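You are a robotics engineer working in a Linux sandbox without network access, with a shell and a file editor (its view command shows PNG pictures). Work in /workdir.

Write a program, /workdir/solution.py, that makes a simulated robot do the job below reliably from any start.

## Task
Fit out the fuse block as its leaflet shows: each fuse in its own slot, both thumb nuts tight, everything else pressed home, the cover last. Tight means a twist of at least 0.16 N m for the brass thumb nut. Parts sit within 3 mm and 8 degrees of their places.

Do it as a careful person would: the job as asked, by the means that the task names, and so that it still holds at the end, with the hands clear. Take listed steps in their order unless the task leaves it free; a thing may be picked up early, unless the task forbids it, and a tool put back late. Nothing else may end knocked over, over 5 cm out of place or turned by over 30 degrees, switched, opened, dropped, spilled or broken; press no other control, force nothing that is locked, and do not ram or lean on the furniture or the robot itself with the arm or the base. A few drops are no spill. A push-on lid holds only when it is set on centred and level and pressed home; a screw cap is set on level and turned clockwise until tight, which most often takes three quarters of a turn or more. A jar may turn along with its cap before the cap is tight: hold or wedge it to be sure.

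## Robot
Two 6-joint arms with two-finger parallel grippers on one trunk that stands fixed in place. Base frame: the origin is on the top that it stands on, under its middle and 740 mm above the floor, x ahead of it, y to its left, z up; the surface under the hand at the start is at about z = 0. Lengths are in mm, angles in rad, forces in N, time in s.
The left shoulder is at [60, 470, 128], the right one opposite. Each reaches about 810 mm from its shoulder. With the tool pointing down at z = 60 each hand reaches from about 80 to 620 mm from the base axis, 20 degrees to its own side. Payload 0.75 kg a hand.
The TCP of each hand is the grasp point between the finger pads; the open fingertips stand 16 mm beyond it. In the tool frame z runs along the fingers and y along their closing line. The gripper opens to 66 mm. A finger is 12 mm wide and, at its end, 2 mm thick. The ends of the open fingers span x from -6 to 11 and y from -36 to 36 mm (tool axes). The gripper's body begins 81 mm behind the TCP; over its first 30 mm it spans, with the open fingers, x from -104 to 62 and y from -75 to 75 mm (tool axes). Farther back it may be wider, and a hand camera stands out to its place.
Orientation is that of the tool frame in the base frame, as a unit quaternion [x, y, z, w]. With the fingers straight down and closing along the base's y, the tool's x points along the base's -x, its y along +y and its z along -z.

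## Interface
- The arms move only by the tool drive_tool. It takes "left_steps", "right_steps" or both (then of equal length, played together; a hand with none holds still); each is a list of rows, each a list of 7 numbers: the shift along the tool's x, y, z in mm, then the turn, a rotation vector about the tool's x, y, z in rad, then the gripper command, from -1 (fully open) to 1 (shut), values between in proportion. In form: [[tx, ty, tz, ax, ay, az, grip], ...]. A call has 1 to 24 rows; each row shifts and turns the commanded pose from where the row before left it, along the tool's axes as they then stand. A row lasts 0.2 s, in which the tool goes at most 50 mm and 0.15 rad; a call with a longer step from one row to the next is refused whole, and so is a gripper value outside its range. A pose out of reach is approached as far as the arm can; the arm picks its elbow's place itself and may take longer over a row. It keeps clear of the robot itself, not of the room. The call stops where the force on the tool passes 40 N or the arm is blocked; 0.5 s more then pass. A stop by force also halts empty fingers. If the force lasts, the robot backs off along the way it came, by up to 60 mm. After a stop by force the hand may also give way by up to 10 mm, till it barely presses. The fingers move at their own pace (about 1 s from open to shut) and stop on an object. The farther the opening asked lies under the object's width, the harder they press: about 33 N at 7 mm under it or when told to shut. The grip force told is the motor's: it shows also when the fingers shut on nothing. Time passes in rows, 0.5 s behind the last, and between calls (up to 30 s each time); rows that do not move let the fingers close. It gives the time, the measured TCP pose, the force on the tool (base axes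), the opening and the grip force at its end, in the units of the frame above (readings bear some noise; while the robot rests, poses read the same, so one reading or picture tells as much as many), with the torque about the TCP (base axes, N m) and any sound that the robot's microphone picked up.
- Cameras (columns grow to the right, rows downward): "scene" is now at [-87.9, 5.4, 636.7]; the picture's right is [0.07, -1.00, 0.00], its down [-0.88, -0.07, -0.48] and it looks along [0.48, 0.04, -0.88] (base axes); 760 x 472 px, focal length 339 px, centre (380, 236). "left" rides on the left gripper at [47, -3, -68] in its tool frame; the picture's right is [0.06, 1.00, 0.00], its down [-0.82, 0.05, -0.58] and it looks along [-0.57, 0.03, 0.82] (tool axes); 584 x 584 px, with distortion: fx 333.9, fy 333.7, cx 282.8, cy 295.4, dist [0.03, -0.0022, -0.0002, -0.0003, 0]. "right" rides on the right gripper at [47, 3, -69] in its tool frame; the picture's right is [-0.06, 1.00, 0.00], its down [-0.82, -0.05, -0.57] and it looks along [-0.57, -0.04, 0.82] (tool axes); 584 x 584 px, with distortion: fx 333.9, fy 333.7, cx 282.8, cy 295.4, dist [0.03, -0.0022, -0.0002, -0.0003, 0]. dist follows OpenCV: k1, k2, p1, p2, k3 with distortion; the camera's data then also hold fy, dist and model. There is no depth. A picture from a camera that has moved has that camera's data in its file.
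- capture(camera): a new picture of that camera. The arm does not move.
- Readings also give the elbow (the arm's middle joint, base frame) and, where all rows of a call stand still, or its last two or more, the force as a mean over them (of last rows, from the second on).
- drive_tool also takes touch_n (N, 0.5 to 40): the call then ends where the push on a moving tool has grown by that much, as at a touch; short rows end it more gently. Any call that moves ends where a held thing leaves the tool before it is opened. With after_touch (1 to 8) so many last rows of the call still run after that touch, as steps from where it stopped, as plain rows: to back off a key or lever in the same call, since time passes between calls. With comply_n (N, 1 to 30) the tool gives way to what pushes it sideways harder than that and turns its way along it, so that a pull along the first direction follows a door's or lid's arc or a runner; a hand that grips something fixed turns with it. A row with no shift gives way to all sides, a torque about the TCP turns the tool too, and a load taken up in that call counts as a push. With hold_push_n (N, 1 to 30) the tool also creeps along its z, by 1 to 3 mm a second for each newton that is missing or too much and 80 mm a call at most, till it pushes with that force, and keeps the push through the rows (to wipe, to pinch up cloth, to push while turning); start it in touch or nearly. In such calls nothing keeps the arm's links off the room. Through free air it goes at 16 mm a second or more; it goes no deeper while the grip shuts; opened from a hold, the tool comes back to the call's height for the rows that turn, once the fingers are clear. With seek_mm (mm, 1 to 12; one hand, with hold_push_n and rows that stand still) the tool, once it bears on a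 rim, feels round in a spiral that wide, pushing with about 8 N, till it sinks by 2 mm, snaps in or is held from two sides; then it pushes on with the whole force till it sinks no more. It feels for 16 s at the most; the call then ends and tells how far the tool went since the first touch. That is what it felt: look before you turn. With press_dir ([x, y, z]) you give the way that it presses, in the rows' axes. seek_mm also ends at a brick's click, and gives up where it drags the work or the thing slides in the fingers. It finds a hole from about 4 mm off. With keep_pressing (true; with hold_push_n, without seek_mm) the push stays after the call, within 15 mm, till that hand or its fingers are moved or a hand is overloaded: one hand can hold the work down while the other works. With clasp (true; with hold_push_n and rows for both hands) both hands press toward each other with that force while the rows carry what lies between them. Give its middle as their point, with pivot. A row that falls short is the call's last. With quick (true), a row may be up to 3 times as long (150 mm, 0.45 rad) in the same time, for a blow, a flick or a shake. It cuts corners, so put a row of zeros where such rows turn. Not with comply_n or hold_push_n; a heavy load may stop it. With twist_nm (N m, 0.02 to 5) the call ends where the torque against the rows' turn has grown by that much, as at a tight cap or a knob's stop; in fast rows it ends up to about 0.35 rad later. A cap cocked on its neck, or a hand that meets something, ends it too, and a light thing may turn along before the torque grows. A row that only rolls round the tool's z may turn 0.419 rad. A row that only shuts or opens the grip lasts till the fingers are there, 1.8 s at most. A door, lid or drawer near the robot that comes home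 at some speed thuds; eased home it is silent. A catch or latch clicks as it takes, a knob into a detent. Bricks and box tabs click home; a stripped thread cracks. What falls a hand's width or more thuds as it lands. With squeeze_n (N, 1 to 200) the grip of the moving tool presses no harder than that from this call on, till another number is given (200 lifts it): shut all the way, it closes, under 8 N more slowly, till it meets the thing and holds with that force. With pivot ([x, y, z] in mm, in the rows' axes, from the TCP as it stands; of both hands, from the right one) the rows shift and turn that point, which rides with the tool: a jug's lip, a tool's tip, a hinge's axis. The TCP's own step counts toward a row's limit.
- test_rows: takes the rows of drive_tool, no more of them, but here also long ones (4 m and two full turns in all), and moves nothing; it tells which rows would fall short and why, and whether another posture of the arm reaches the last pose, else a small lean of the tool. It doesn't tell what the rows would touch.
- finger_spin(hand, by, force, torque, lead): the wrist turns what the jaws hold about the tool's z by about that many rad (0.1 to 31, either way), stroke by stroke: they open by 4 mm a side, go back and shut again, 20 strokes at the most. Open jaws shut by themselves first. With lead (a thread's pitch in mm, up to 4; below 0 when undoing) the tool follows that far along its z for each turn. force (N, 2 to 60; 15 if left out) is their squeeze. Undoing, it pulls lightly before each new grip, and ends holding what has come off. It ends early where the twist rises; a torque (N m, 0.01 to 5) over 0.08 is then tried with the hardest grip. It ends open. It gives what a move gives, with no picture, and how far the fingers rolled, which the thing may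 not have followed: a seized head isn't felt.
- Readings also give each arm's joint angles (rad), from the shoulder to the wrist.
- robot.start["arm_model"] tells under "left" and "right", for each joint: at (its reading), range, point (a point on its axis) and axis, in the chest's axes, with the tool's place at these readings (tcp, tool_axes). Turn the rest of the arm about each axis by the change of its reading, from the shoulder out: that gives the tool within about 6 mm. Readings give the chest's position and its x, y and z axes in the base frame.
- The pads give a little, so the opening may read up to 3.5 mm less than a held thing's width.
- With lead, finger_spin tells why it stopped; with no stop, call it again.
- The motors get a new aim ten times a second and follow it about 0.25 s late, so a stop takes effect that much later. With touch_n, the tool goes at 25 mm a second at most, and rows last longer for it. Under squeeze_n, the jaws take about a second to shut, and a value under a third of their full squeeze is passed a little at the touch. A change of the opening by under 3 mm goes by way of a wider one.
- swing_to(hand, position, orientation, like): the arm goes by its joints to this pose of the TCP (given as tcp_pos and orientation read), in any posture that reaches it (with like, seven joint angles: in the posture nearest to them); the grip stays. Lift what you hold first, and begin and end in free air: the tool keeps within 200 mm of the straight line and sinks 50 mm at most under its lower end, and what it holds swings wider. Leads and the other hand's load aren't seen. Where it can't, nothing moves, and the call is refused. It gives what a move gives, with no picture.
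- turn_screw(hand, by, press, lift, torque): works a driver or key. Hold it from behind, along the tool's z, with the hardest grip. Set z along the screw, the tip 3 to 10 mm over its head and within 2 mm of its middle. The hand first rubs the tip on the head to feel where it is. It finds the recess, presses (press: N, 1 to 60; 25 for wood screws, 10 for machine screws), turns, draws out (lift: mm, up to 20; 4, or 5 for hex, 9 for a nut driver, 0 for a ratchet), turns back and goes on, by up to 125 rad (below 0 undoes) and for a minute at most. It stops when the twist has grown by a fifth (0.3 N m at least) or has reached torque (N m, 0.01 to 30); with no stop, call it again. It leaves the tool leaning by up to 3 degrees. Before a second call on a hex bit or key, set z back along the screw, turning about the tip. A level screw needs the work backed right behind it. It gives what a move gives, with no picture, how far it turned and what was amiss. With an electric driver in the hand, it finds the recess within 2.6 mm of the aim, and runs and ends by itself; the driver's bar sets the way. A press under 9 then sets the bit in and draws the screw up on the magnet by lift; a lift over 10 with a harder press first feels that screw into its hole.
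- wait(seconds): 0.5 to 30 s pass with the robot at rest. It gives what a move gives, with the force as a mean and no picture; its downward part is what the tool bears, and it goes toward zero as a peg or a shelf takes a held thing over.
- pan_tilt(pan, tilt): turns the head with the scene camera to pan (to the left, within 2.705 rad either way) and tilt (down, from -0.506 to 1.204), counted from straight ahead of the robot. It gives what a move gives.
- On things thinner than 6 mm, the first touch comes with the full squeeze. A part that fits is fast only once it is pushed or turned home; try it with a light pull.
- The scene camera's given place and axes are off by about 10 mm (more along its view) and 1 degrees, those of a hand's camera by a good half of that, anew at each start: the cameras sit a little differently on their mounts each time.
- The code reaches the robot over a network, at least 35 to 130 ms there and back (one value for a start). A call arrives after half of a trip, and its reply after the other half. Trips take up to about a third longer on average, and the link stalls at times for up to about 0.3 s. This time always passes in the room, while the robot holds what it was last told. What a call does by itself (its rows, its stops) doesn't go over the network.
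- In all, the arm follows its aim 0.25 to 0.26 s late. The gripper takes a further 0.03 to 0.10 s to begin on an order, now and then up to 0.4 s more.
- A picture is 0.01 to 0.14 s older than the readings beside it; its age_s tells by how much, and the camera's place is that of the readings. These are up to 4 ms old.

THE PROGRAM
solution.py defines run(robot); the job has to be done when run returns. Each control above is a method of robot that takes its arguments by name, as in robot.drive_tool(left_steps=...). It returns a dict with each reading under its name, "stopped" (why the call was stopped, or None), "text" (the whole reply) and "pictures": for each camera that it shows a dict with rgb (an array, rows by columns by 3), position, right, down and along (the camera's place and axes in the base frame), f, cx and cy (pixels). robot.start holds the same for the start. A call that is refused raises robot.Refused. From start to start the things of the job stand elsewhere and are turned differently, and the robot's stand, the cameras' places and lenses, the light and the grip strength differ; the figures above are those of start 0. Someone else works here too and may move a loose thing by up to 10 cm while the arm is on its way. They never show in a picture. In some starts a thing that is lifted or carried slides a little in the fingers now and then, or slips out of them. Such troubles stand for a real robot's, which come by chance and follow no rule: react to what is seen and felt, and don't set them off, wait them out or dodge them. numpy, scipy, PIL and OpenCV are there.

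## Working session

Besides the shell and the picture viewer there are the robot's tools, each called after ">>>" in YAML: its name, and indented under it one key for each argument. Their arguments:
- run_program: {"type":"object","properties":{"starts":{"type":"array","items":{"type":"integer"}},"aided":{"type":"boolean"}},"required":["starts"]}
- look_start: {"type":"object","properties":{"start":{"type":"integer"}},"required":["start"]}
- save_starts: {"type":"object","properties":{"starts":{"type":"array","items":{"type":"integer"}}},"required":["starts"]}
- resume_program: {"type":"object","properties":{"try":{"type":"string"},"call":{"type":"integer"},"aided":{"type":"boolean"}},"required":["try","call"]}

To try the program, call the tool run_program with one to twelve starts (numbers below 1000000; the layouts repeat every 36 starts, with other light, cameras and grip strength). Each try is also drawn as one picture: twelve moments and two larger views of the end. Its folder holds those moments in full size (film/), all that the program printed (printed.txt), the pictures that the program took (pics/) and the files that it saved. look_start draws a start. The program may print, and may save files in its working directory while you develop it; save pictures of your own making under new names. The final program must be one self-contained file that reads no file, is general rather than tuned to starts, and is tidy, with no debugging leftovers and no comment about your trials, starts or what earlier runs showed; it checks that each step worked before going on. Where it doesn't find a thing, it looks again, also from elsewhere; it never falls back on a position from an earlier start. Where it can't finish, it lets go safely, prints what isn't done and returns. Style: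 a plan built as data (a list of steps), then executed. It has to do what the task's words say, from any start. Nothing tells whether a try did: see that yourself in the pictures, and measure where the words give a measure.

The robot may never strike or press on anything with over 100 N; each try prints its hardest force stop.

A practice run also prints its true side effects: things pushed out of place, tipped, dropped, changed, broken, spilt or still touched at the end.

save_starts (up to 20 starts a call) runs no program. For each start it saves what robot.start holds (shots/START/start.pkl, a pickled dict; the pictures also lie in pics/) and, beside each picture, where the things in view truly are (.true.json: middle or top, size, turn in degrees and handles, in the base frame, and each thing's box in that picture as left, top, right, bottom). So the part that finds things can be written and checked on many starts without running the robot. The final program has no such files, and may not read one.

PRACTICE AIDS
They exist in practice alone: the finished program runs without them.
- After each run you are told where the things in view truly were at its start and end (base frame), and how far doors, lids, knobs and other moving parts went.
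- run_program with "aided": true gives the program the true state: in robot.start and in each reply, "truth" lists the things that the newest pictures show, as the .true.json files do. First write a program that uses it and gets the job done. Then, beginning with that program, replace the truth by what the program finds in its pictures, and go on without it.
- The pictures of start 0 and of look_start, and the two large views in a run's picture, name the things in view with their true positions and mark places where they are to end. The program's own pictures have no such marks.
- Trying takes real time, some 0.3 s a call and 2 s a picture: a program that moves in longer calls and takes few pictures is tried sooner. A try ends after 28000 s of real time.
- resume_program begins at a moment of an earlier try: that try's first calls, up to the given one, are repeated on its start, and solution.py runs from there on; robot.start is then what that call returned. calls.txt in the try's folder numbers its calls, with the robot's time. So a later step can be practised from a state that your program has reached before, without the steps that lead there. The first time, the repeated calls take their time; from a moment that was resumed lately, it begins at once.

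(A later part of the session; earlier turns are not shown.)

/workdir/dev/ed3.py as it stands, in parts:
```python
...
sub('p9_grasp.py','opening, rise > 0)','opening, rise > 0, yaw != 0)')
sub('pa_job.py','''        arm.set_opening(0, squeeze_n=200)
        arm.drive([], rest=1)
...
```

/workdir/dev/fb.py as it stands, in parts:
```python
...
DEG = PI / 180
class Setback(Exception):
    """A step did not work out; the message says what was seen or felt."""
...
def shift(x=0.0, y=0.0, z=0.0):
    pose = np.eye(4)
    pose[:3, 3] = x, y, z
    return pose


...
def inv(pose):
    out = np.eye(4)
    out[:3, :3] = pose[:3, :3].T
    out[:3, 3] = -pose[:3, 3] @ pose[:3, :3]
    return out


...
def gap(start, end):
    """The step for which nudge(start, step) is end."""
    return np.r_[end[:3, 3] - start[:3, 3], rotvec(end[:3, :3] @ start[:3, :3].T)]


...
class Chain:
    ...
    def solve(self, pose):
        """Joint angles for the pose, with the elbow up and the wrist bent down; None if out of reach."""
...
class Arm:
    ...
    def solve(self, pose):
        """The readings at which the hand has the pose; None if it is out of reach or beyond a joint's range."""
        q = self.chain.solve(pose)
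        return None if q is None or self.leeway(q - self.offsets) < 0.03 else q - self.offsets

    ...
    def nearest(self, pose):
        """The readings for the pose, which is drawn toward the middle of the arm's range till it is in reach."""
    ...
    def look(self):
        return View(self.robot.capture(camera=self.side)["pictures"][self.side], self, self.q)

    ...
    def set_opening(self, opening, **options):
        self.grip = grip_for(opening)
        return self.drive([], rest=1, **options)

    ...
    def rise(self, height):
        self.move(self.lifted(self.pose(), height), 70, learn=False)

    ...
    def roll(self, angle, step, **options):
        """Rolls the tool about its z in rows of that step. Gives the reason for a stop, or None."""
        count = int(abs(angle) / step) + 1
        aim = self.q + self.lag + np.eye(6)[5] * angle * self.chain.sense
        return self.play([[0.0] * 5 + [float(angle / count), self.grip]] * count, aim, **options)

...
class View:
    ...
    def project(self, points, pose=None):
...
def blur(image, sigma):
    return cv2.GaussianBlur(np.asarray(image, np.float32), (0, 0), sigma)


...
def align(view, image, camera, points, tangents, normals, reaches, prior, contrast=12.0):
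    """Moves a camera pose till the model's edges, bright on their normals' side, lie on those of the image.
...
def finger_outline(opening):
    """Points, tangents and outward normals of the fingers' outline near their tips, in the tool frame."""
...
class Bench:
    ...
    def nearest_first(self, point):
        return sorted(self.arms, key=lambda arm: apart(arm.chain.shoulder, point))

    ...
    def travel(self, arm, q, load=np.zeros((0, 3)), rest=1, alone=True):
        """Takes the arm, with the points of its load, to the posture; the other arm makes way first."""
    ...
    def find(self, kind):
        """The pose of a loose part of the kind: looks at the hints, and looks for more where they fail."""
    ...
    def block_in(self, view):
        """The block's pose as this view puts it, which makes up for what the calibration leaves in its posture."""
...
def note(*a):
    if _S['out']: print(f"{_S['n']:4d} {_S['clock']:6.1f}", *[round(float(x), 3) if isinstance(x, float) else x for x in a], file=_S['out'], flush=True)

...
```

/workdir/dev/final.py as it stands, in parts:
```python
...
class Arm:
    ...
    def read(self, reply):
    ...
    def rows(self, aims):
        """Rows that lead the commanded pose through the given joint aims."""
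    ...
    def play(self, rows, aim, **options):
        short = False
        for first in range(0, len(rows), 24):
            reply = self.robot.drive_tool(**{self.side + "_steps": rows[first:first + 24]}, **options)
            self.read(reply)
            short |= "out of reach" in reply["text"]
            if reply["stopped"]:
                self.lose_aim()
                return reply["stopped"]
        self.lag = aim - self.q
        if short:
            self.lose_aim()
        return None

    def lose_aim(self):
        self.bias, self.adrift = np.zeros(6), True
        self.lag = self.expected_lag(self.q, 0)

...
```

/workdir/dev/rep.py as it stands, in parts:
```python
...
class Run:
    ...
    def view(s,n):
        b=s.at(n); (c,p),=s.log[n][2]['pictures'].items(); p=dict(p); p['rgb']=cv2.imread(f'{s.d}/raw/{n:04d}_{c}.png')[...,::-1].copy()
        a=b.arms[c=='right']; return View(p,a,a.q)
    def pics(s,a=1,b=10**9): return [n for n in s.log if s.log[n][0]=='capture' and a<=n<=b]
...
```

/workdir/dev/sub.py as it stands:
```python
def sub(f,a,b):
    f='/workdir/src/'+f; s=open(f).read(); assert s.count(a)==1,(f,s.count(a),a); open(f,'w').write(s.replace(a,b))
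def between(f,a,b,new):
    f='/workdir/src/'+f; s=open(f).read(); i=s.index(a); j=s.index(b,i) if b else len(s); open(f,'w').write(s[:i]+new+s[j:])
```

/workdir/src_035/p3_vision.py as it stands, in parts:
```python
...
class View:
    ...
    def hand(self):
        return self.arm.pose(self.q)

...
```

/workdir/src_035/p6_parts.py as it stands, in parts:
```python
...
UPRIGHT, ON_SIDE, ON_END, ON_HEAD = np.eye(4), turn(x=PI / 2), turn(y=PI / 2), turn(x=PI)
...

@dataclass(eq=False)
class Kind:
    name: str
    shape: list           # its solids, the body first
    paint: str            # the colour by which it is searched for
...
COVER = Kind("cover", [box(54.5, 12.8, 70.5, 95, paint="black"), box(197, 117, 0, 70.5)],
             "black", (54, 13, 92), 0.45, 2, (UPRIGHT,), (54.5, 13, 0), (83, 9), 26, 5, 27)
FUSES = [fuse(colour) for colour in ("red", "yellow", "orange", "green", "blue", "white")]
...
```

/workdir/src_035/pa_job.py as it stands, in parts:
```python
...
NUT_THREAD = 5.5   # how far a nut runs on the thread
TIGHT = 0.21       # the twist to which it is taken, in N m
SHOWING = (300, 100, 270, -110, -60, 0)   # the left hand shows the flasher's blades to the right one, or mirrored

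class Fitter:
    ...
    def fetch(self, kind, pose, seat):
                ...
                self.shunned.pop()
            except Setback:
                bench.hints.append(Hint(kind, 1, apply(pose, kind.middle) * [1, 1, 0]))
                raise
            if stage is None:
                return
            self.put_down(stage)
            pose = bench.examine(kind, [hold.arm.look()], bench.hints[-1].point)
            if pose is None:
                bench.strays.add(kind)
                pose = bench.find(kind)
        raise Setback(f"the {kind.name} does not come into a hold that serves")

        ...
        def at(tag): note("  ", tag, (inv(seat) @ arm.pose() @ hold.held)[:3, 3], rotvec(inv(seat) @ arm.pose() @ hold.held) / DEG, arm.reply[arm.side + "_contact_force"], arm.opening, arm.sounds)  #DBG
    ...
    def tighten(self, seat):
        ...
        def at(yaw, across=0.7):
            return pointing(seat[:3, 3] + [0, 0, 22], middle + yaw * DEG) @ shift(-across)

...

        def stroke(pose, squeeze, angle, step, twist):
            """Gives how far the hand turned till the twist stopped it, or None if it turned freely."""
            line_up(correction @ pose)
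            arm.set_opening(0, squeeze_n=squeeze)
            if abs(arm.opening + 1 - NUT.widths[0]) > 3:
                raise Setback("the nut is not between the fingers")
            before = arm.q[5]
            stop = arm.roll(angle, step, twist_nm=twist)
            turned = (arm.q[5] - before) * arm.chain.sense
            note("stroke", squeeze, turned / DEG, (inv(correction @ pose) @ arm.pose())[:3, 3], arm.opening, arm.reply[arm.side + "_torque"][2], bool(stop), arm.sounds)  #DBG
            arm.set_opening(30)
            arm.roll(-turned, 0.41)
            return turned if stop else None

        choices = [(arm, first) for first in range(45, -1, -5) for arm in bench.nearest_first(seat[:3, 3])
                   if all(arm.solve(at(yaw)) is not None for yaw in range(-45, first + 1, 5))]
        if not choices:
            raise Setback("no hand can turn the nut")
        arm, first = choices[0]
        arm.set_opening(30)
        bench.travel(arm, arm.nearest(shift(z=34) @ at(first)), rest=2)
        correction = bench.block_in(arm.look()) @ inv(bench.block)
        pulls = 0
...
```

```bash
cd /workdir/dev; cat > ed1.py <<'E'
from sub import *
sub('p6_parts.py','(UPRIGHT,), (54.5, 13, 0), (83, 9)','(UPRIGHT,), (0, 13, 0), (83, 9)')
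sub('pa_job.py','''            if pose is None:
                bench.strays.add(kind)
                pose = bench.find(kind)
''','''            if pose is None or pose[:3, 2] @ stage[:3, 2] < 0.9:   # it does not seem to lie as it was put
                bench.strays.add(kind)
                pose = bench.find(kind)
''')
sub('pa_job.py','''TIGHT = 0.21       # the twist to which it is taken, in N m
''','''STROKE = 36        # how many degrees the fingers may turn it to either side and stay off the strip's body
TWISTS = (0.23, 0.18)   # to which it is pulled, in N m: at first, and at the least if the fingers slip
''')
between('pa_job.py','''        choices = [(arm, first) for first in range(45''','''

@dataclass
class Step''','''        choices = [(arm, first) for first in range(STROKE, -1, -6) for arm in bench.nearest_first(seat[:3, 3])
                   if all(arm.solve(at(yaw)) is not None for yaw in range(-STROKE, first + 1, 6))]
        if not choices:
            raise Setback("no hand can turn the nut")
        arm, first = choices[0]
        arm.set_opening(30)
        bench.travel(arm, arm.nearest(shift(z=34) @ at(first)), rest=2)
        correction = bench.block_in(arm.look()) @ inv(bench.block)
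        twist, pulls = TWISTS[0], 0
        for _ in range(70):
            if pulls == 0 and not stroke(at(first), 20, first + STROKE, 0.27, 0.1):
                continue
            if stroke(at(min(first, 25), 2), 200, min(first + STROKE, 50), 0.037, twist):
                pulls += 1
            else:
                twist, pulls = max(twist - 0.015, TWISTS[1]), 0
            if pulls == 3:
                arm.rise(40)
                return
        raise Setback("the nut does not come tight")
''')
sub('pa_job.py','''        def stroke(pose, squeeze, angle, step, twist):
            """Gives how far the hand turned till the twist stopped it, or None if it turned freely."""''','''        def stroke(pose, squeeze, degrees, step, twist):
            """Turns the nut and goes back open. Tells whether the twist stopped the hand."""''')
sub('pa_job.py','arm.roll(angle, step, twist_nm=twist)','arm.roll(degrees * DEG, step, twist_nm=twist)')
sub('pa_job.py','            return turned if stop else None\n','            return bool(stop)\n')
sub('pa_job.py','note("stroke", squeeze, turned / DEG,','note("stroke", squeeze, twist, turned / DEG,')
E
python3 ed1.py; cd ..; ./build.sh; cat src/p3_vision.py
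```

```text
# ---------------------------------------------------------------- pictures

def given_pose(picture):
    pose = shift(*picture["position"])
    pose[:3, :3] = Rotation.from_matrix(np.array([picture["right"], picture["down"], picture["along"]]).T).as_matrix()
    return pose


def ramp(values, zero, one):
    return np.clip((values - zero) / (one - zero), 0, 1)


TABLE_COLOUR = np.array([0.78, 0.74, 0.62], np.float32)
PAINTS = {   # middle and half width of the hue (degrees), then the ranges of saturation and value
    "red": (0, 11, (0.42, 2), (0.2, 9)),
    "orange": (23, 9, (0.55, 2), (0.3, 9)),
    "copper": (21, 10, (0.4, 0.75), (0.2, 9)),
    "wood": (32, 9, (0.42, 0.8), (0.3, 9)),
    "brass": (41, 12, (0.5, 2), (0.1, 9)),
    "yellow": (49, 9, (0.45, 2), (0.45, 9)),
    "green": (155, 25, (0.28, 2), (0.15, 9)),
    "blue": (218, 16, (0.42, 2), (0.2, 9)),
    "purple": (284, 24, (0.22, 2), (0.15, 9)),
    "white": (45, 45, (0.045, 0.15), (0.36, 9)),
    "paper": (0, 360, (-1, 0.15), (0.6, 9)),
    "grey": (0, 360, (-1, 0.145), (0.35, 9)),
    "black": (0, 360, (-1, 0.6), (-1, 0.42)),
}


class View:
    """A picture of a hand camera with its lens and the posture in which it was taken."""

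    def __init__(self, picture, arm, q):
        self.rgb, self.arm, self.q, self.opening = picture["rgb"], arm, q, arm.opening
        self.focal = np.array([picture["f"], picture.get("fy", picture["f"])])
        self.centre = np.array([picture["cx"], picture["cy"]])
        self.dist = np.array(picture.get("dist", np.zeros(5)), float)
        self.paints, self.place, self.placed_with = {}, None, None

    @property
    def hand(self):
        return self.arm.pose(self.q)

    @property
    def pose(self):
        if self.placed_with is not self.arm.mount:   # each calibration brings a new mount
            self.placed_with, self.place = self.arm.mount, self.hand @ self.arm.mount
        return self.place

    @cached_property
    def fingers(self):
        return finger_mask(self)

    @cached_property
    def tones(self):
        return np.log(blur(self.rgb, 0.6) + 25)

    @cached_property
    def hsv(self):
        """The picture's colours under a light in which the table has its usual colour."""
        def lit(image, table):
            return cv2.cvtColor(np.float32(image * TABLE_COLOUR / table), cv2.COLOR_RGB2HSV)

        image = blur(self.rgb, 0.7)
        bare = cv2.inRange(lit(image[::4, ::4], self.arm.table_colour), (30, 0.15, 0.4), (65, 0.34, 1.2)) > 0
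        return lit(image, np.median(image[::4, ::4][bare], 0) if bare.mean() > 0.06 else self.arm.table_colour)

    def table_colour(self):
        pixels = self.rgb[::4, ::4][~self.fingers[::4, ::4]]
        return np.median(pixels[pixels.sum(1) >= np.percentile(pixels.sum(1), 35)], 0).astype(np.float32)

    def paint(self, name):
        """From 0 to 255, how much each pixel has that colour, or one of several."""
        if name not in self.paints and " " in name:
            self.paints[name] = np.max([self.paint(one) for one in name.split()], 0)
        if name not in self.paints:
            middle, half, (pale, strong), (dark, light) = PAINTS[name]
            hue, saturation, value = cv2.split(self.hsv)
            soft = 0.03 if strong < 0.2 else 0.1
            self.paints[name] = np.uint8(
                255 * ramp(np.abs(wrap(hue - middle, 360)), 1.25 * half, 0.75 * half)
                * ramp(saturation, pale - soft, pale + soft) * ramp(saturation, strong + soft, strong - soft)
                * ramp(value, dark - 0.08, dark + 0.08) * ramp(value, light + 0.15, light - 0.15))
        return self.paints[name]

    def project(self, points, pose=None):
        local = apply(inv(self.pose if pose is None else pose), points)
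        x, y = np.moveaxis(local[..., :2] / np.maximum(local[..., 2:], 1.0), -1, 0)
        k1, k2, p1, p2, k3 = self.dist
        r2 = np.minimum(x * x + y * y, 4.0)
        scale = 1 + r2 * (k1 + r2 * (k2 + r2 * k3))
        return np.stack([x * scale + 2 * p1 * x * y + p2 * (r2 + 2 * x * x),
                         y * scale + 2 * p2 * x * y + p1 * (r2 + 2 * y * y)], -1) * self.focal + self.centre

    def shows(self, pixels, border=8):
        """Which pixels lie in the picture and beside the hand's own fingers."""
        size = np.array(self.rgb.shape[1::-1])
        cells = np.clip(np.int32(pixels), 0, size - 1)
        return np.all((pixels > border) & (pixels < size - border), -1) & ~self.fingers[cells[..., 1], cells[..., 0]]

    def from_above(self, image, xs, ys, height):
        """The image as seen straight from above on a level plane: rows follow xs, columns ys."""
        pixels = self.project(np.stack(np.broadcast_arrays(xs[:, None], ys[None], height), -1))
        return sample(image, pixels)


def sample(image, pixels):
    """The image's values at an array of pixels."""
    count = pixels.size // 2
    table = np.zeros((count // 512 + 1, 512, 2), np.float32)
    table.reshape(-1, 2)[:count] = pixels.reshape(-1, 2)
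    values = cv2.remap(image, table, None, cv2.INTER_LINEAR, borderMode=cv2.BORDER_REPLICATE)
    return values.reshape(-1, *image.shape[2:])[:count].reshape(pixels.shape[:-1] + image.shape[2:])


def blur(image, sigma):
    return cv2.GaussianBlur(np.asarray(image, np.float32), (0, 0), sigma)


def find_edges(image, pixels, normals, reach):
    """The steepest rise of the image along each normal: its place and its steepness (0 where there is none)."""
    steps = np.arange(-reach - 1, reach + 1.01, 0.5)
    values = sample(image, pixels[:, None] + normals[:, None] * steps[None, :, None])
    slopes, steps = values[:, 2:] - values[:, :-2], steps[1:-1]
    best = np.clip(np.argmax(slopes * (1 - 0.3 * (steps / reach) ** 2), 1), 1, len(steps) - 2)
    before, peak, after = (slopes[np.arange(len(best)), best + k] for k in (-1, 0, 1))
    inside = np.all((pixels > reach) & (pixels < np.array(image.shape[1::-1]) - reach - 1), 1)
    found = inside & (peak >= before) & (peak >= after)
    offset = steps[best] + 0.25 * (before - after) / np.minimum(before - 2 * peak + after, -1e-3)
    return pixels + normals * offset[:, None], np.where(found, np.maximum(peak, 0), 0)


def align(view, image, camera, points, tangents, normals, reaches, prior, contrast=12.0):
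    """Moves a camera pose till the model's edges, bright on their normals' side, lie on those of the image.

    Gives the pose, its information matrix (for steps scaled by LEVER) and which points found their edge.
    """
    first = camera
    for reach in reaches:
        pixels = view.project(points, camera)
        along = view.project(points + 0.1 * tangents, camera) - pixels
        across = along[:, ::-1] * [1, -1] / np.maximum(norm(along), 1e-9)[:, None]
        across *= np.sign(np.sum((view.project(points + 0.1 * normals, camera) - pixels) * across, 1))[:, None]
        edges, steepness = find_edges(image, pixels, across, reach)
        for _ in range(3):
            misses, slopes = jacobian(
                lambda step: np.sum((view.project(points, nudge(camera, step / LEVER)) - edges) * across, 1), np.zeros(6))
            weights = np.clip(steepness / contrast - 0.3, 0, 1) / (1 + (misses / (0.2 * reach)) ** 2)
            information = slopes.T @ (slopes * weights[:, None])
            pull = prior * gap(first, camera) * LEVER
            step = np.linalg.solve(information + prior * np.eye(6), -slopes.T @ (weights * misses) - pull)
            camera = nudge(camera, step / LEVER)
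    return camera, information, (weights > 0) & (np.abs(misses) < 1)


# ---------------------------------------------------------------- the block's printed top and the fingers

BLOCK_TOP = 40.0
LABEL_X, FUSE_X, FUSE_YS = -40.6, -24.0, 76.0 - 23.0 * np.arange(6)
SOCKET_X, RELAY_YS, FLASHER_Y = 21.8, (69.05, 25.0), -21.05


def block_print():
    """The printed rectangles in the block's frame: x, y, length, width and whether they are light (1) or dark (-1)."""
    shapes = []
    for y in FUSE_YS:
        shapes += [(FUSE_X, y, 23.9, 10.75, 1), (LABEL_X, y, 6.0, 16.3, 1)]
        shapes += [(FUSE_X + side * 4.63, y, 6.6, 2.1, -1) for side in (-1, 1)]
    for y in (*RELAY_YS, FLASHER_Y):
        shapes.append((SOCKET_X, y, 32.2, 32.2, 1))
    for side in (-1, 1):
        shapes.append((SOCKET_X, FLASHER_Y + side * 6.0, 7.2, 2.1, -1))
        for y in RELAY_YS:
            shapes += [(SOCKET_X, y + side * 8.42, 7.2, 2.1, -1), (SOCKET_X + side * 8.42, y, 2.1, 7.2, -1)]
    return shapes


def print_edges():
    points, normals = [], []
    for (x, y, length, width, light), side, axis in product(block_print(), (-1, 1), (0, 1)):
        outward, along = np.eye(3)[axis] * side, np.eye(3)[1 - axis]
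        depth, span = (length, width) if axis == 0 else (width, length)
        count = int(span / 2.5)
        for i in range(count):
            points.append([x, y, 0] + outward * depth / 2 + along * ((i + 0.5) / count - 0.5) * (span - 1.5))
            normals.append(-light * outward)
    return np.array(points), np.cross(normals, [0, 0, 1]), np.array(normals)


PRINT_EDGES = print_edges()


def search_block(view):
    """A first guess at the block's pose, from matching its print over the table."""
    def detail(image):
        return blur(image, 1) - blur(image, 5)

    xs, ys = np.arange(60.0, 460), np.arange(-260.0, 260)
    brightness = np.log(view.rgb.max(-1).astype(np.float32) + 20)
    best = (0, None)
    for height in BLOCK_TOP + np.array([-16, -8, 0, 8, 16]):
        top = np.clip(detail(view.from_above(brightness, xs, ys, height)), -0.15, 0.15)
        for yaw in np.arange(-12, 13, 3) * DEG:
            pattern = np.zeros((130, 210), np.float32)
            for x, y, length, width, light in block_print():
                corners = apply(turn(z=yaw), [[x + a * length / 2, y + b * width / 2, 0]
                                              for a, b in ((1, 1), (1, -1), (-1, -1), (-1, 1))])
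                cv2.fillConvexPoly(pattern, np.int32((corners[:, 1::-1] + [105, 65]) * 16), float(light > 0), shift=4)
            _, score, _, (column, row) = cv2.minMaxLoc(cv2.matchTemplate(top, detail(pattern), cv2.TM_CCORR))
            if score > best[0]:
                best = score, shift(xs[row + 65], ys[column + 105], height) @ turn(z=yaw)
    return best[1]


def finger_outline(opening):
    """Points, tangents and outward normals of the fingers' outline near their tips, in the tool frame."""
    lines = (([-2.48, 0.06, 15.1], [-10.2, 1.08, -18.9], 18), ([-0.5, 0, 17.1], [6.8, 0, 17.1], 8),
             ([8.81, 2.16, 14.1], [17.56, 9.42, -18.9], 18))
    points, tangents = [], []
    for side, (start, end, count) in product((-1, 1), lines):
        line = (np.linspace(start, end, count) + [0, opening / 2, 0]) * [1, side, 1]
        points.append(line)
        tangents.append(np.tile((line[-1] - line[0]) / norm(line[-1] - line[0]), (count, 1)))
    points = np.vstack(points)
    return points, np.vstack(tangents), np.c_[points[:, 0] - 4, 0 * points[:, 1], 5 + 0 * points[:, 2]]


def finger_mask(view):
    """True where the picture shows the hand's own fingers."""
    mask = np.zeros(view.rgb.shape[:2], np.uint8)
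    corners = np.array([[-3, -0.5, 18], [9.3, -0.5, 18], [-3, 3, 18], [9.3, 3, 18],
                        [-18, 0, -45], [26, 0, -45], [-18, 24, -45], [26, 24, -45]])
    for side in (-1, 1):
        pixels = view.project((corners + [0, view.opening / 2, 0]) * [1, side, 1], view.arm.mount)
        cv2.fillConvexPoly(mask, cv2.convexHull(np.int32(pixels)), 1)
    return mask > 0


def sight_block(view, block, share):
    """The camera's pose in the block's frame and its information, or None if too little of the print shows."""
    camera = inv(block) @ view.pose
    free = view.shows(view.project(PRINT_EDGES[0], camera))
    if free.sum() < 100:
        return None
    camera, information, found = align(view, blur(view.rgb.max(-1), 0.7), camera,
                                       *(part[free] for part in PRINT_EDGES), (8, 5, 3, 2, 2), 1e-3)
    return (camera, information) if found.sum() > max(100, share * free.sum()) else None


def sight_fingers(views):
    """The camera's pose in the tool frame and its information, from pictures taken with open fingers."""
    image = blur(np.percentile([view.rgb.mean(-1) for view in views], 85, axis=0), 0.8)
    outline = finger_outline(np.mean([view.opening for view in views]))
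    camera, information, found = align(views[0], image, views[0].arm.given_mount, *outline, (45, 25, 12, 6, 3, 3), 0.02)
    return (camera, information) if found.mean() > 0.7 else None


class Calibration:
    """Fits the block's pose, the joints' offsets and the cameras' mounts to all sightings so far."""

    SPREAD = np.r_[[0.03] * 6, [4.0] * 3, [0.008] * 3]   # of an arm's offsets and of its camera's mount

    def __init__(self, arms):
        self.arms, self.block = arms, None
        self.sightings, self.fingers = [], {}
        self.values = np.zeros(3 + 12 * len(arms))

    @staticmethod
    def whiten(information, floor):
        """The root of the information once a floor of uncertainty (mm) is added to the picture's own."""
        covariance = 2 * np.linalg.inv(information + 1e-3 * np.eye(6)) + floor ** 2 * np.eye(6)
        return np.linalg.cholesky(np.linalg.inv(covariance)).T

    def add_block(self, view, search=False):
        guess = search_block(view) if search else self.block
        sighting = sight_block(view, guess, 0.7 if search else 0.45)
        if sighting is None:
            return False
        if self.block is None:
            self.values[:3] = guess[0, 3], guess[1, 3], heading(guess) * 200
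        self.sightings.append((view.arm, view.q, sighting[0], self.whiten(sighting[1], 0.35)))
        self.update()
        return True

    def add_fingers(self, views):
        sighting = sight_fingers(views)
        if sighting is not None:
            self.fingers[views[0].arm] = sighting[0], self.whiten(sighting[1], 0.1)
        return sighting is not None

    def misfit(self, values):
        self.block = shift(values[0], values[1], BLOCK_TOP) @ turn(z=values[2] / 200)
        for arm, own in zip(self.arms, values[3:].reshape(-1, 12) * self.SPREAD):
            arm.offsets, arm.mount = own[:6], nudge(arm.given_mount, own[6:])
        to_block = inv(self.block)
        parts = [values[3:]]
        parts += [root @ (gap(seen, arm.mount) * LEVER) for arm, (seen, root) in self.fingers.items()]
        parts += [root @ (gap(seen, to_block @ arm.pose(q) @ arm.mount) * LEVER) for arm, q, seen, root in self.sightings]
        return np.concatenate(parts)

    def update(self):
        for _ in range(2):
            misses, slopes = jacobian(self.misfit, self.values, 1e-3)
            self.values -= np.linalg.lstsq(slopes, misses, rcond=None)[0]
        self.misfit(self.values)
```

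```bash
cd /workdir; cat src/p4_shapes.py; python3 -m pyflakes dev/final.py 2>&1 | head; awk 'length>130' dev/final.py | wc -l; awk 'length>120' dev/final.py | wc -l; wc -l dev/final.py
```

```text
# ---------------------------------------------------------------- shapes and their fit to pictures

class Solid:
    """A convex solid that rises through an outline at some heights and scales, with sample points along its edges."""

    def __init__(self, outline, profile, paint=None, at=np.eye(4)):
        count, up = len(outline), at[:3, 2]
        rings = np.array([apply(at, np.c_[scale * outline, np.full(count, height)]) for height, scale in profile])
        onward, rises = np.roll(rings, -1, 1) - rings, np.diff(rings, axis=0)
        sides = np.cross(onward[:-1], rises)
        faces = np.vstack([np.tile(-up, (1, count, 1)), sides / norm(sides)[..., None], np.tile(up, (1, count, 1))])
        self.corners, self.paint = rings.reshape(-1, 3), paint
        self.normals = np.vstack([*faces[1:-1], up, -up])
        self.levels = np.max(self.corners @ self.normals.T, 0)
        edges = [(rings[k, i], onward[k, i], faces[k, i], faces[k + 1, i], False) for k, i in np.ndindex(len(rings), count)]
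        edges += [(rings[k, i], rises[k, i], faces[k + 1, i], faces[k + 1, i - 1], count > 4)
                  for k, i in np.ndindex(len(rises), count)]
        samples = []
        for start, step, face_a, face_b, soft in edges:
            length = norm(step)
            pieces = int(np.clip(length / 2.2 + 0.5, 0, 4 if soft else 12))
            samples += [[*start + (i + 0.5) / pieces * step, *step / length, *face_a, *face_b, soft, min(length / pieces, 4)]
                        for i in range(pieces)]
        self.points, self.tangents, self.face_a, self.face_b, rest = np.split(np.float32(samples), [3, 6, 9, 12], 1)
        self.sharp, self.lengths = rest[:, 0] == 0, rest[:, 1]

    def hides(self, points, eye):
        """Which points lie behind or inside the solid, as seen from the eye."""
        height = points @ self.normals.T - self.levels + 0.05
        rate = (eye - points) @ self.normals.T
        cross = -height / np.where(np.abs(rate) < 1e-9, 1e-9, rate)
        return np.max(np.where(rate < 0, cross, 0), -1) < np.min(np.where(rate >= 0, cross, 1), -1)


def box(length, width, low, high, **options):
    outline = np.array([[1, 1], [-1, 1], [-1, -1], [1, -1]]) * [length / 2, width / 2]
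    return Solid(outline, [(low, 1), (high, 1)], **options)


def drum(radius, low, high, chamfer=0, **options):
    angles = np.linspace(0, 2 * PI, max(12, int(2 * radius)), endpoint=False)
    profile = [(low, 1), (high - chamfer, 1)] + [(high, 1 - 0.75 * chamfer / radius)] * (chamfer > 0)
    return Solid(radius * np.c_[np.cos(angles), np.sin(angles)], profile, **options)


def apply_each(poses, points):
    return np.einsum("nij,nj->ni", poses[:, :3, :3], points) + poses[:, :3, 3]


def visible_edges(view, solids, poses, screens):
    """For each solid, the edge points that the view shows of each pose.

    Gives the solid and for each point: its pose's number, its pixel, the pixel's step for a mm outward, whether it
    lies on the outline, and the length of edge for which it stands.
    """
    eye = view.pose[:3, 3]
    eyes = np.einsum("nji,nj->ni", poses[:, :3, :3], eye - poses[:, :3, 3])
    for solid in solids:
        front_a, front_b = (eyes @ face.T > np.sum(solid.points * face, 1) for face in (solid.face_a, solid.face_b))
        which, point = np.nonzero((front_a ^ front_b) | (front_a & solid.sharp))
        for other in solids:
            if other is not solid and (other is solids[0] or other.paint):
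                free = ~other.hides(solid.points[point], eyes[which])
                which, point = which[free], point[free]
        points, rays = solid.points[point], eyes[which] - solid.points[point]
        across = np.cross(solid.tangents[point], rays) / norm(rays)[:, None]
        foreshortening = norm(across) + 1e-6
        across *= (np.sign(np.sum(across * (solid.face_a + solid.face_b)[point], 1)) / foreshortening)[:, None]
        placed = apply_each(poses[which], points)
        pixels = view.project(placed)
        shown = view.shows(pixels)
        for screen in screens:
            shown &= ~screen.hides(placed, eye)
        yield (solid, which, pixels, view.project(apply_each(poses[which], points + across)) - pixels,
               (front_a ^ front_b)[which, point], solid.lengths[point] * foreshortening * shown)


def likeness(views, solids, poses, reach, screens):
    """For each pose, the length of edge that the views bear out within the reach, and the length that they show."""
    borne, shown = np.zeros(len(poses)), np.zeros(len(poses))
    for view in views:
        for solid, which, pixels, outward, rim, length in visible_edges(view, solids, poses, screens):
            step = outward * np.maximum(reach, 0.8 / (norm(outward) + 1e-6))[:, None]
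            contrast = norm(sample(view.tones, pixels - step) - sample(view.tones, pixels + step))
            alike = contrast / (contrast + 0.12 + 0.1 * reach)
            if solid.paint:
                inside, outside = (sample(view.paint(solid.paint), pixels + side * step) / 255 for side in (-1, 1))
                alike = np.where(rim, 0.5 * alike + 0.8 * (inside - outside), (0.3 + 0.7 * alike) * np.minimum(inside, outside))
            length = np.where(rim, length, 0.5 * length) * (1 if solid.paint else 0.6)
            borne += np.bincount(which, alike * length, len(poses))
            shown += np.bincount(which, length, len(poses))
    return borne, shown


def fit(solids, views, starts, spread, axes=np.eye(4), screens=(), doubt=None, effort=500):
    """Moves a shape from its starting poses, by about the spread along and about the axes, to where it fits the views.

    The better starts are kept and searched round ever more finely. Gives the best pose and its match, which is
    about 0.6 for clear edges and under 0.3 for none.
    """
    random = np.random.default_rng(0)
    poses, spread = np.array(starts).reshape(-1, 4, 4), np.array(spread, float)
    middle, corners = solids[0].corners.mean(0), np.vstack([solid.corners for solid in solids])
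    blur_mm = max(spread[:3].max(), 0.5 * norm(corners - middle).max() * spread[3:].max())
    for stage, fineness in enumerate(np.geomspace(1, 0.1 / max(blur_mm, 0.5), 10)):
        brood = max(4, effort // len(poses))
        steps = random.normal(size=(len(poses), brood, 6)) * spread * fineness * (np.arange(brood) > 0)[:, None]
        steps = (steps.reshape(-1, 2, 3) @ axes[:3, :3].T).reshape(-1, 6)
        tried = np.repeat(poses, brood, 0)
        centres = tried[:, :3, :3] @ middle + tried[:, :3, 3] + steps[:, :3]
        tried[:, :3, :3] = Rotation.from_rotvec(steps[:, 3:]).as_matrix() @ tried[:, :3, :3]
        tried[:, :3, 3] = centres - tried[:, :3, :3] @ middle
        borne, shown = likeness(views, solids, tried, np.clip(0.8 * blur_mm * fineness, 0.3, 0.7 * blur_mm + 0.3), screens)
        scores = borne - 0.27 * shown - (doubt(tried) if doubt else 0)
        best = np.arange(len(poses)) * brood + scores.reshape(-1, brood).argmax(1)
        best = best[np.argsort(-scores[best])][:max(1, int(len(poses) * (0.45 if len(poses) > 20 else 0.65)))]
        poses, effort = tried[best], max(120, int(effort * 0.8))
    return poses[0], borne[best[0]] / (shown[best[0]] + 10)
python3.13: No module named pyflakes
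3
32
1890 dev/final.py
```

```bash
cd /workdir/dev; cat > ed2.py <<'E'
from sub import *
sub('p2_arm.py','''            reply = self.robot.drive_tool(**{self.side + "_steps": rows[first:first + 24]}, **options)
            self.read(reply)
''','''            try:
                reply = self.robot.drive_tool(**{self.side + "_steps": rows[first:first + 24]}, **options)
            except self.robot.Refused as refusal:
                self.lose_aim()
                raise Setback(f"the {self.side} arm refuses a move: {refusal}") from refusal
            self.read(reply)
''')
E
python3 ed2.py; cd ..; ./build.sh; cat > dev/unused.py <<'E'
import ast,re,collections
src=open('/workdir/dev/final.py').read(); t=ast.parse(src)
loads=collections.Counter(); 
for n in ast.walk(t):
    if isinstance(n,ast.Name) and isinstance(n.ctx,ast.Load): loads[n.id]+=1
    if isinstance(n,ast.Attribute) and isinstance(n.ctx,ast.Load): loads[n.attr]+=1
for n in ast.walk(t):
    if isinstance(n,(ast.FunctionDef,ast.ClassDef)) and not loads[n.name] and not n.name.startswith('__'): print('def',n.name)
    if isinstance(n,ast.Name) and isinstance(n.ctx,ast.Store) and not loads[n.id] and n.id!='_': print('var',n.id,n.lineno)
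    if isinstance(n,ast.Attribute) and isinstance(n.ctx,ast.Store) and not loads[n.attr]: print('attr',n.attr,n.lineno)
    if isinstance(n,(ast.Import,ast.ImportFrom)):
        for a in n.names:
            if not loads[a.asname or a.name]: print('import',a.name)
    if isinstance(n,ast.FunctionDef):
        l={x.id for x in ast.walk(n) if isinstance(x,ast.Name) and isinstance(x.ctx,ast.Load)}
        for x in ast.walk(n):
            if isinstance(x,ast.Name) and isinstance(x.ctx,ast.Store) and x.id not in l and x.id!='_': print('local',n.name,x.id,x.lineno)
        for a in n.args.args:
            if a.arg not in l and a.arg!='self': print('arg',n.name,a.arg)
E
python3 dev/unused.py; awk 'length>125 {print FILENAME": "FNR": "length}' dev/final.py; grep -n "note" dev/final.py | head
```

```text
local fit stage 785
local plan_pick cost 1541
def run
local calibrate fingers 1223
dev/final.py: 768: 128
dev/final.py: 1502: 128
dev/final.py: 1533: 131
dev/final.py: 1626: 139
dev/final.py: 1638: 130
dev/final.py: 1639: 129
dev/final.py: 1704: 132
1233:        """Finds the leaflet, the fuse rest and the cover, and notes where the other parts seem to lie."""
1760:        """Lays down what is in hand, or notes where it was lost, and lifts the hands."""
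```

```bash
cd /workdir; grep -h calibrated runs/03[1-5]*/out.txt | awk '{print $5,$6,$7}' | sort | uniq -c; awk 'length>120 {print FNR": "$0}' dev/final.py
```

```text
      1 5 5 False
     99 5 5 True
151:         return np.array([self.sense * azimuth, shoulder, forearm - shoulder, self.sense * np.arctan2(rest[1, 2], rest[0, 2]),
520:                 lambda step: np.sum((view.project(points, nudge(camera, step / LEVER)) - edges) * across, 1), np.zeros(6))
671:         parts += [root @ (gap(seen, to_block @ arm.pose(q) @ arm.mount) * LEVER) for arm, q, seen, root in self.sightings]
695:         edges = [(rings[k, i], onward[k, i], faces[k, i], faces[k + 1, i], False) for k, i in np.ndindex(len(rings), count)]
702:             samples += [[*start + (i + 0.5) / pieces * step, *step / length, *face_a, *face_b, soft, min(length / pieces, 4)]
768:                 alike = np.where(rim, 0.5 * alike + 0.8 * (inside - outside), (0.3 + 0.7 * alike) * np.minimum(inside, outside))
793:         borne, shown = likeness(views, solids, tried, np.clip(0.8 * blur_mm * fineness, 0.3, 0.7 * blur_mm + 0.3), screens)
936: # ---------------------------------------------------------------- the parts; each has its origin at its foot, z up as fitted
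1001:                "grey", (27, 27, 45), 0.39, ROUND, (UPRIGHT, ON_SIDE, ON_HEAD), (29, 0, 0), (29, 8), 10.5, 1.5, 30, lean=0)
1054:     return sorted(views, key=lambda view: norm(view.pose[:3, 3] - point) + 1000 * ~view.shows(view.project(point), 25))[:3]
1058:     """How far each pose is from one in which the part would rest: afloat or sunk, overhanging, or aslant on level ground."""
1065:     slant = np.arccos(np.clip(np.maximum(ups[:, 2], norm(ups[:, :2]) if kind.turns == ROUND else ups[:, :2].max(1)), 0, 1))
1066:     return 3 * np.maximum(afloat - 2.5, 0) + 6 * np.maximum(overhang - 2.5, 0) + 80 * slant * (np.ptp(below, axis=1) == 0)
1075:     """Fits a part that rests on the ground. The flasher's can mirrors all round it; tipped over, its blades must show."""
1076:     pose, match = fit(kind.shape, views, starts, spread, screens=screens, doubt=partial(unrest, kind, ground), effort=effort)
1186:         self.hints = [hint for hint in self.hints if apart(hint.point, apply(pose, kind.middle)) > 0.5 * kind.radius + 14]
1273:                     score = 0.3 * score + max(recognise(kind, best_views(views, point), point, ground, self.screens, lie)[1]
1299:             cost = norm(ray) + (800 * abs(slope - 0.7) if aside else 150 * (1 - slope)) + 0.1 * abs(spin) + 0.3 * abs(lean)
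1321:         """The pose of a part of the kind near the point, or None. One that may lie oddly is looked at from the side too."""
1408:     *((shift(x), side * yaw * DEG, cost + abs(x) / 3) for yaw, cost in ((14, 2), (26, 4), (38, 8)) for x in (0, -3, 3))))
1409: TOPPLED = EXACT + tuple((turn(y=side * angle * DEG), 0, cost) for side in (-1, 1) for angle, cost in ((35, 2.5), (60, 6)))
1498:             total = cost + extra + MARGIN_COSTS.get(room.margin(raised, hand), np.inf) + 0.1 / min(map(arm.leeway, postures))
1500:             overlap = TIP[2] - apply(inv(raised) @ part, hold.pinch)[2]   # too little lets a part that is askew squirt out
1502:             if total < (best.cost if best else np.inf) and (from_foot > FOOT_BULGE + 6 or arm.admits([above, raised], opening)):
1513:     poses = [kind.laid(spot, turn(z=quarter * PI / 2) @ lie) for spot, free in bench.free_spots() if free > kind.radius + 8
1522:     """The cheapest way from the pose to the seat: the first hold, its reach, and where to put the part down (or None)."""
1533:     if picks and cheapest(picks)[0] > min(reach.cost for reach in picks.values()) + min(onward.values(), default=[0])[0] + REGRASP:
1626:         self.bench.hints.append(Hint(hold.kind, 1, np.r_[apply(stage, hold.kind.middle)[:2], apply(stage, hold.kind.corners)[:, 2].min()]))
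1638:             if all(q is not None for q in postures) and np.ptp(postures, axis=0).max() < 1 and arm.from_foot(tool, 0) > FOOT + 18:
1639:                 cost = MARGIN_COSTS.get(room.margin(tool, hand_points(0)), 50) + lean / 30 + 0.2 / min(map(arm.leeway, postures))
1660:         self.touch(arm, max(tools, key=lambda tool: -np.inf if arm.solve(tool) is None else arm.leeway(arm.solve(tool))))
1704:             bench.travel(watcher, watcher.solve(shift(*tips - 120 * ray - (aim @ watcher.mount)[:3, 3]) @ aim), rest=3, alone=False)
```

```bash
cd /workdir; grep -l "calibrated.*False" runs/0[23]*/out.txt; f=$(grep -l "calibrated.*False" runs/03*/out.txt); grep -E "calibrated|SETBACK|END" $f | head -20; cat $(dirname $f)/printed.txt | head
```

```text
runs/031_start72/out.txt
  12   23.3 calibrated left 5 5 False
  23   47.1 calibrated right 5 5 True
  59  137.7 SETBACK the right arm stopped in row 12 (right hand): the held thing left the tool
 329  621.2 SETBACK the thumb nut does not go home
 382  726.0 SETBACK the thumb nut does not go home
1005 1890.8 END cpu 206 real 2050
Setback: the right arm stopped in row 12 (right hand): the held thing left the tool.
Setback: the thumb nut does not go home.
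Setback: the thumb nut does not go home.
The block is fitted out.
```

```bash
cd /workdir/dev; cat > t6.py <<'E'
import os,sys; os.environ['OMP_NUM_THREADS']=os.environ['OPENBLAS_NUM_THREADS']='1'
from rep import *
R=Run('031_start72'); ns=R.pics(1,12); vs=[R.view(n) for n in ns]
image = blur(np.percentile([v.rgb.mean(-1) for v in vs], 85, axis=0), 0.8)
outline = finger_outline(np.mean([v.opening for v in vs]))
cam, info, found = align(vs[0], image, vs[0].arm.given_mount, *outline, (45, 25, 12, 6, 3, 3), 0.02)
print(ns, found.mean(), gap(vs[0].arm.given_mount,cam))
im=cv2.cvtColor(np.uint8(np.clip(image,0,255)),cv2.COLOR_GRAY2BGR)
for p,f in zip(vs[0].project(outline[0],cam),found): cv2.circle(im,tuple(np.int32(p)),1,(0,255,0) if f else (0,0,255),-1)
for p in vs[0].project(outline[0],vs[0].arm.given_mount): cv2.circle(im,tuple(np.int32(p)),1,(255,0,0),-1)
cv2.imwrite('/workdir/view/a.png',cv2.resize(im,None,fx=1.5,fy=1.5))
for share in (85,100):
  for extra in ([],[n for n in R.pics(12,60) if 'left' in R.log[n][2]['pictures']][:5]):
    ws=vs+[R.view(n) for n in extra]
    image = blur(np.percentile([v.rgb.mean(-1) for v in ws], share, axis=0), 0.8)
    cam, info, found = align(vs[0], image, vs[0].arm.given_mount, *outline, (45, 25, 12, 6, 3, 3), 0.02)
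    print(share,extra, found.mean(), gap(vs[0].arm.given_mount,cam)*[1,1,1,57,57,57])
E
python3 t6.py | head
```

```text
[4, 6, 8, 10, 12] 0.6136363636363636 [-3.15 -6.03  0.87  0.01 -0.    0.02]
85 [] 0.6136363636363636 [-3.15 -6.03  0.87  0.67 -0.21  1.41]
85 [12, 36, 38, 40, 42] 0.4772727272727273 [-0.7  -4.89 -8.15 -0.35  0.19  1.9 ]
100 [] 0.6363636363636364 [-3.12 -5.63  1.31  0.98 -0.35  1.53]
100 [12, 36, 38, 40, 42] 0.5795454545454546 [-3.15 -5.84  1.41  0.87 -0.35  1.47]
```

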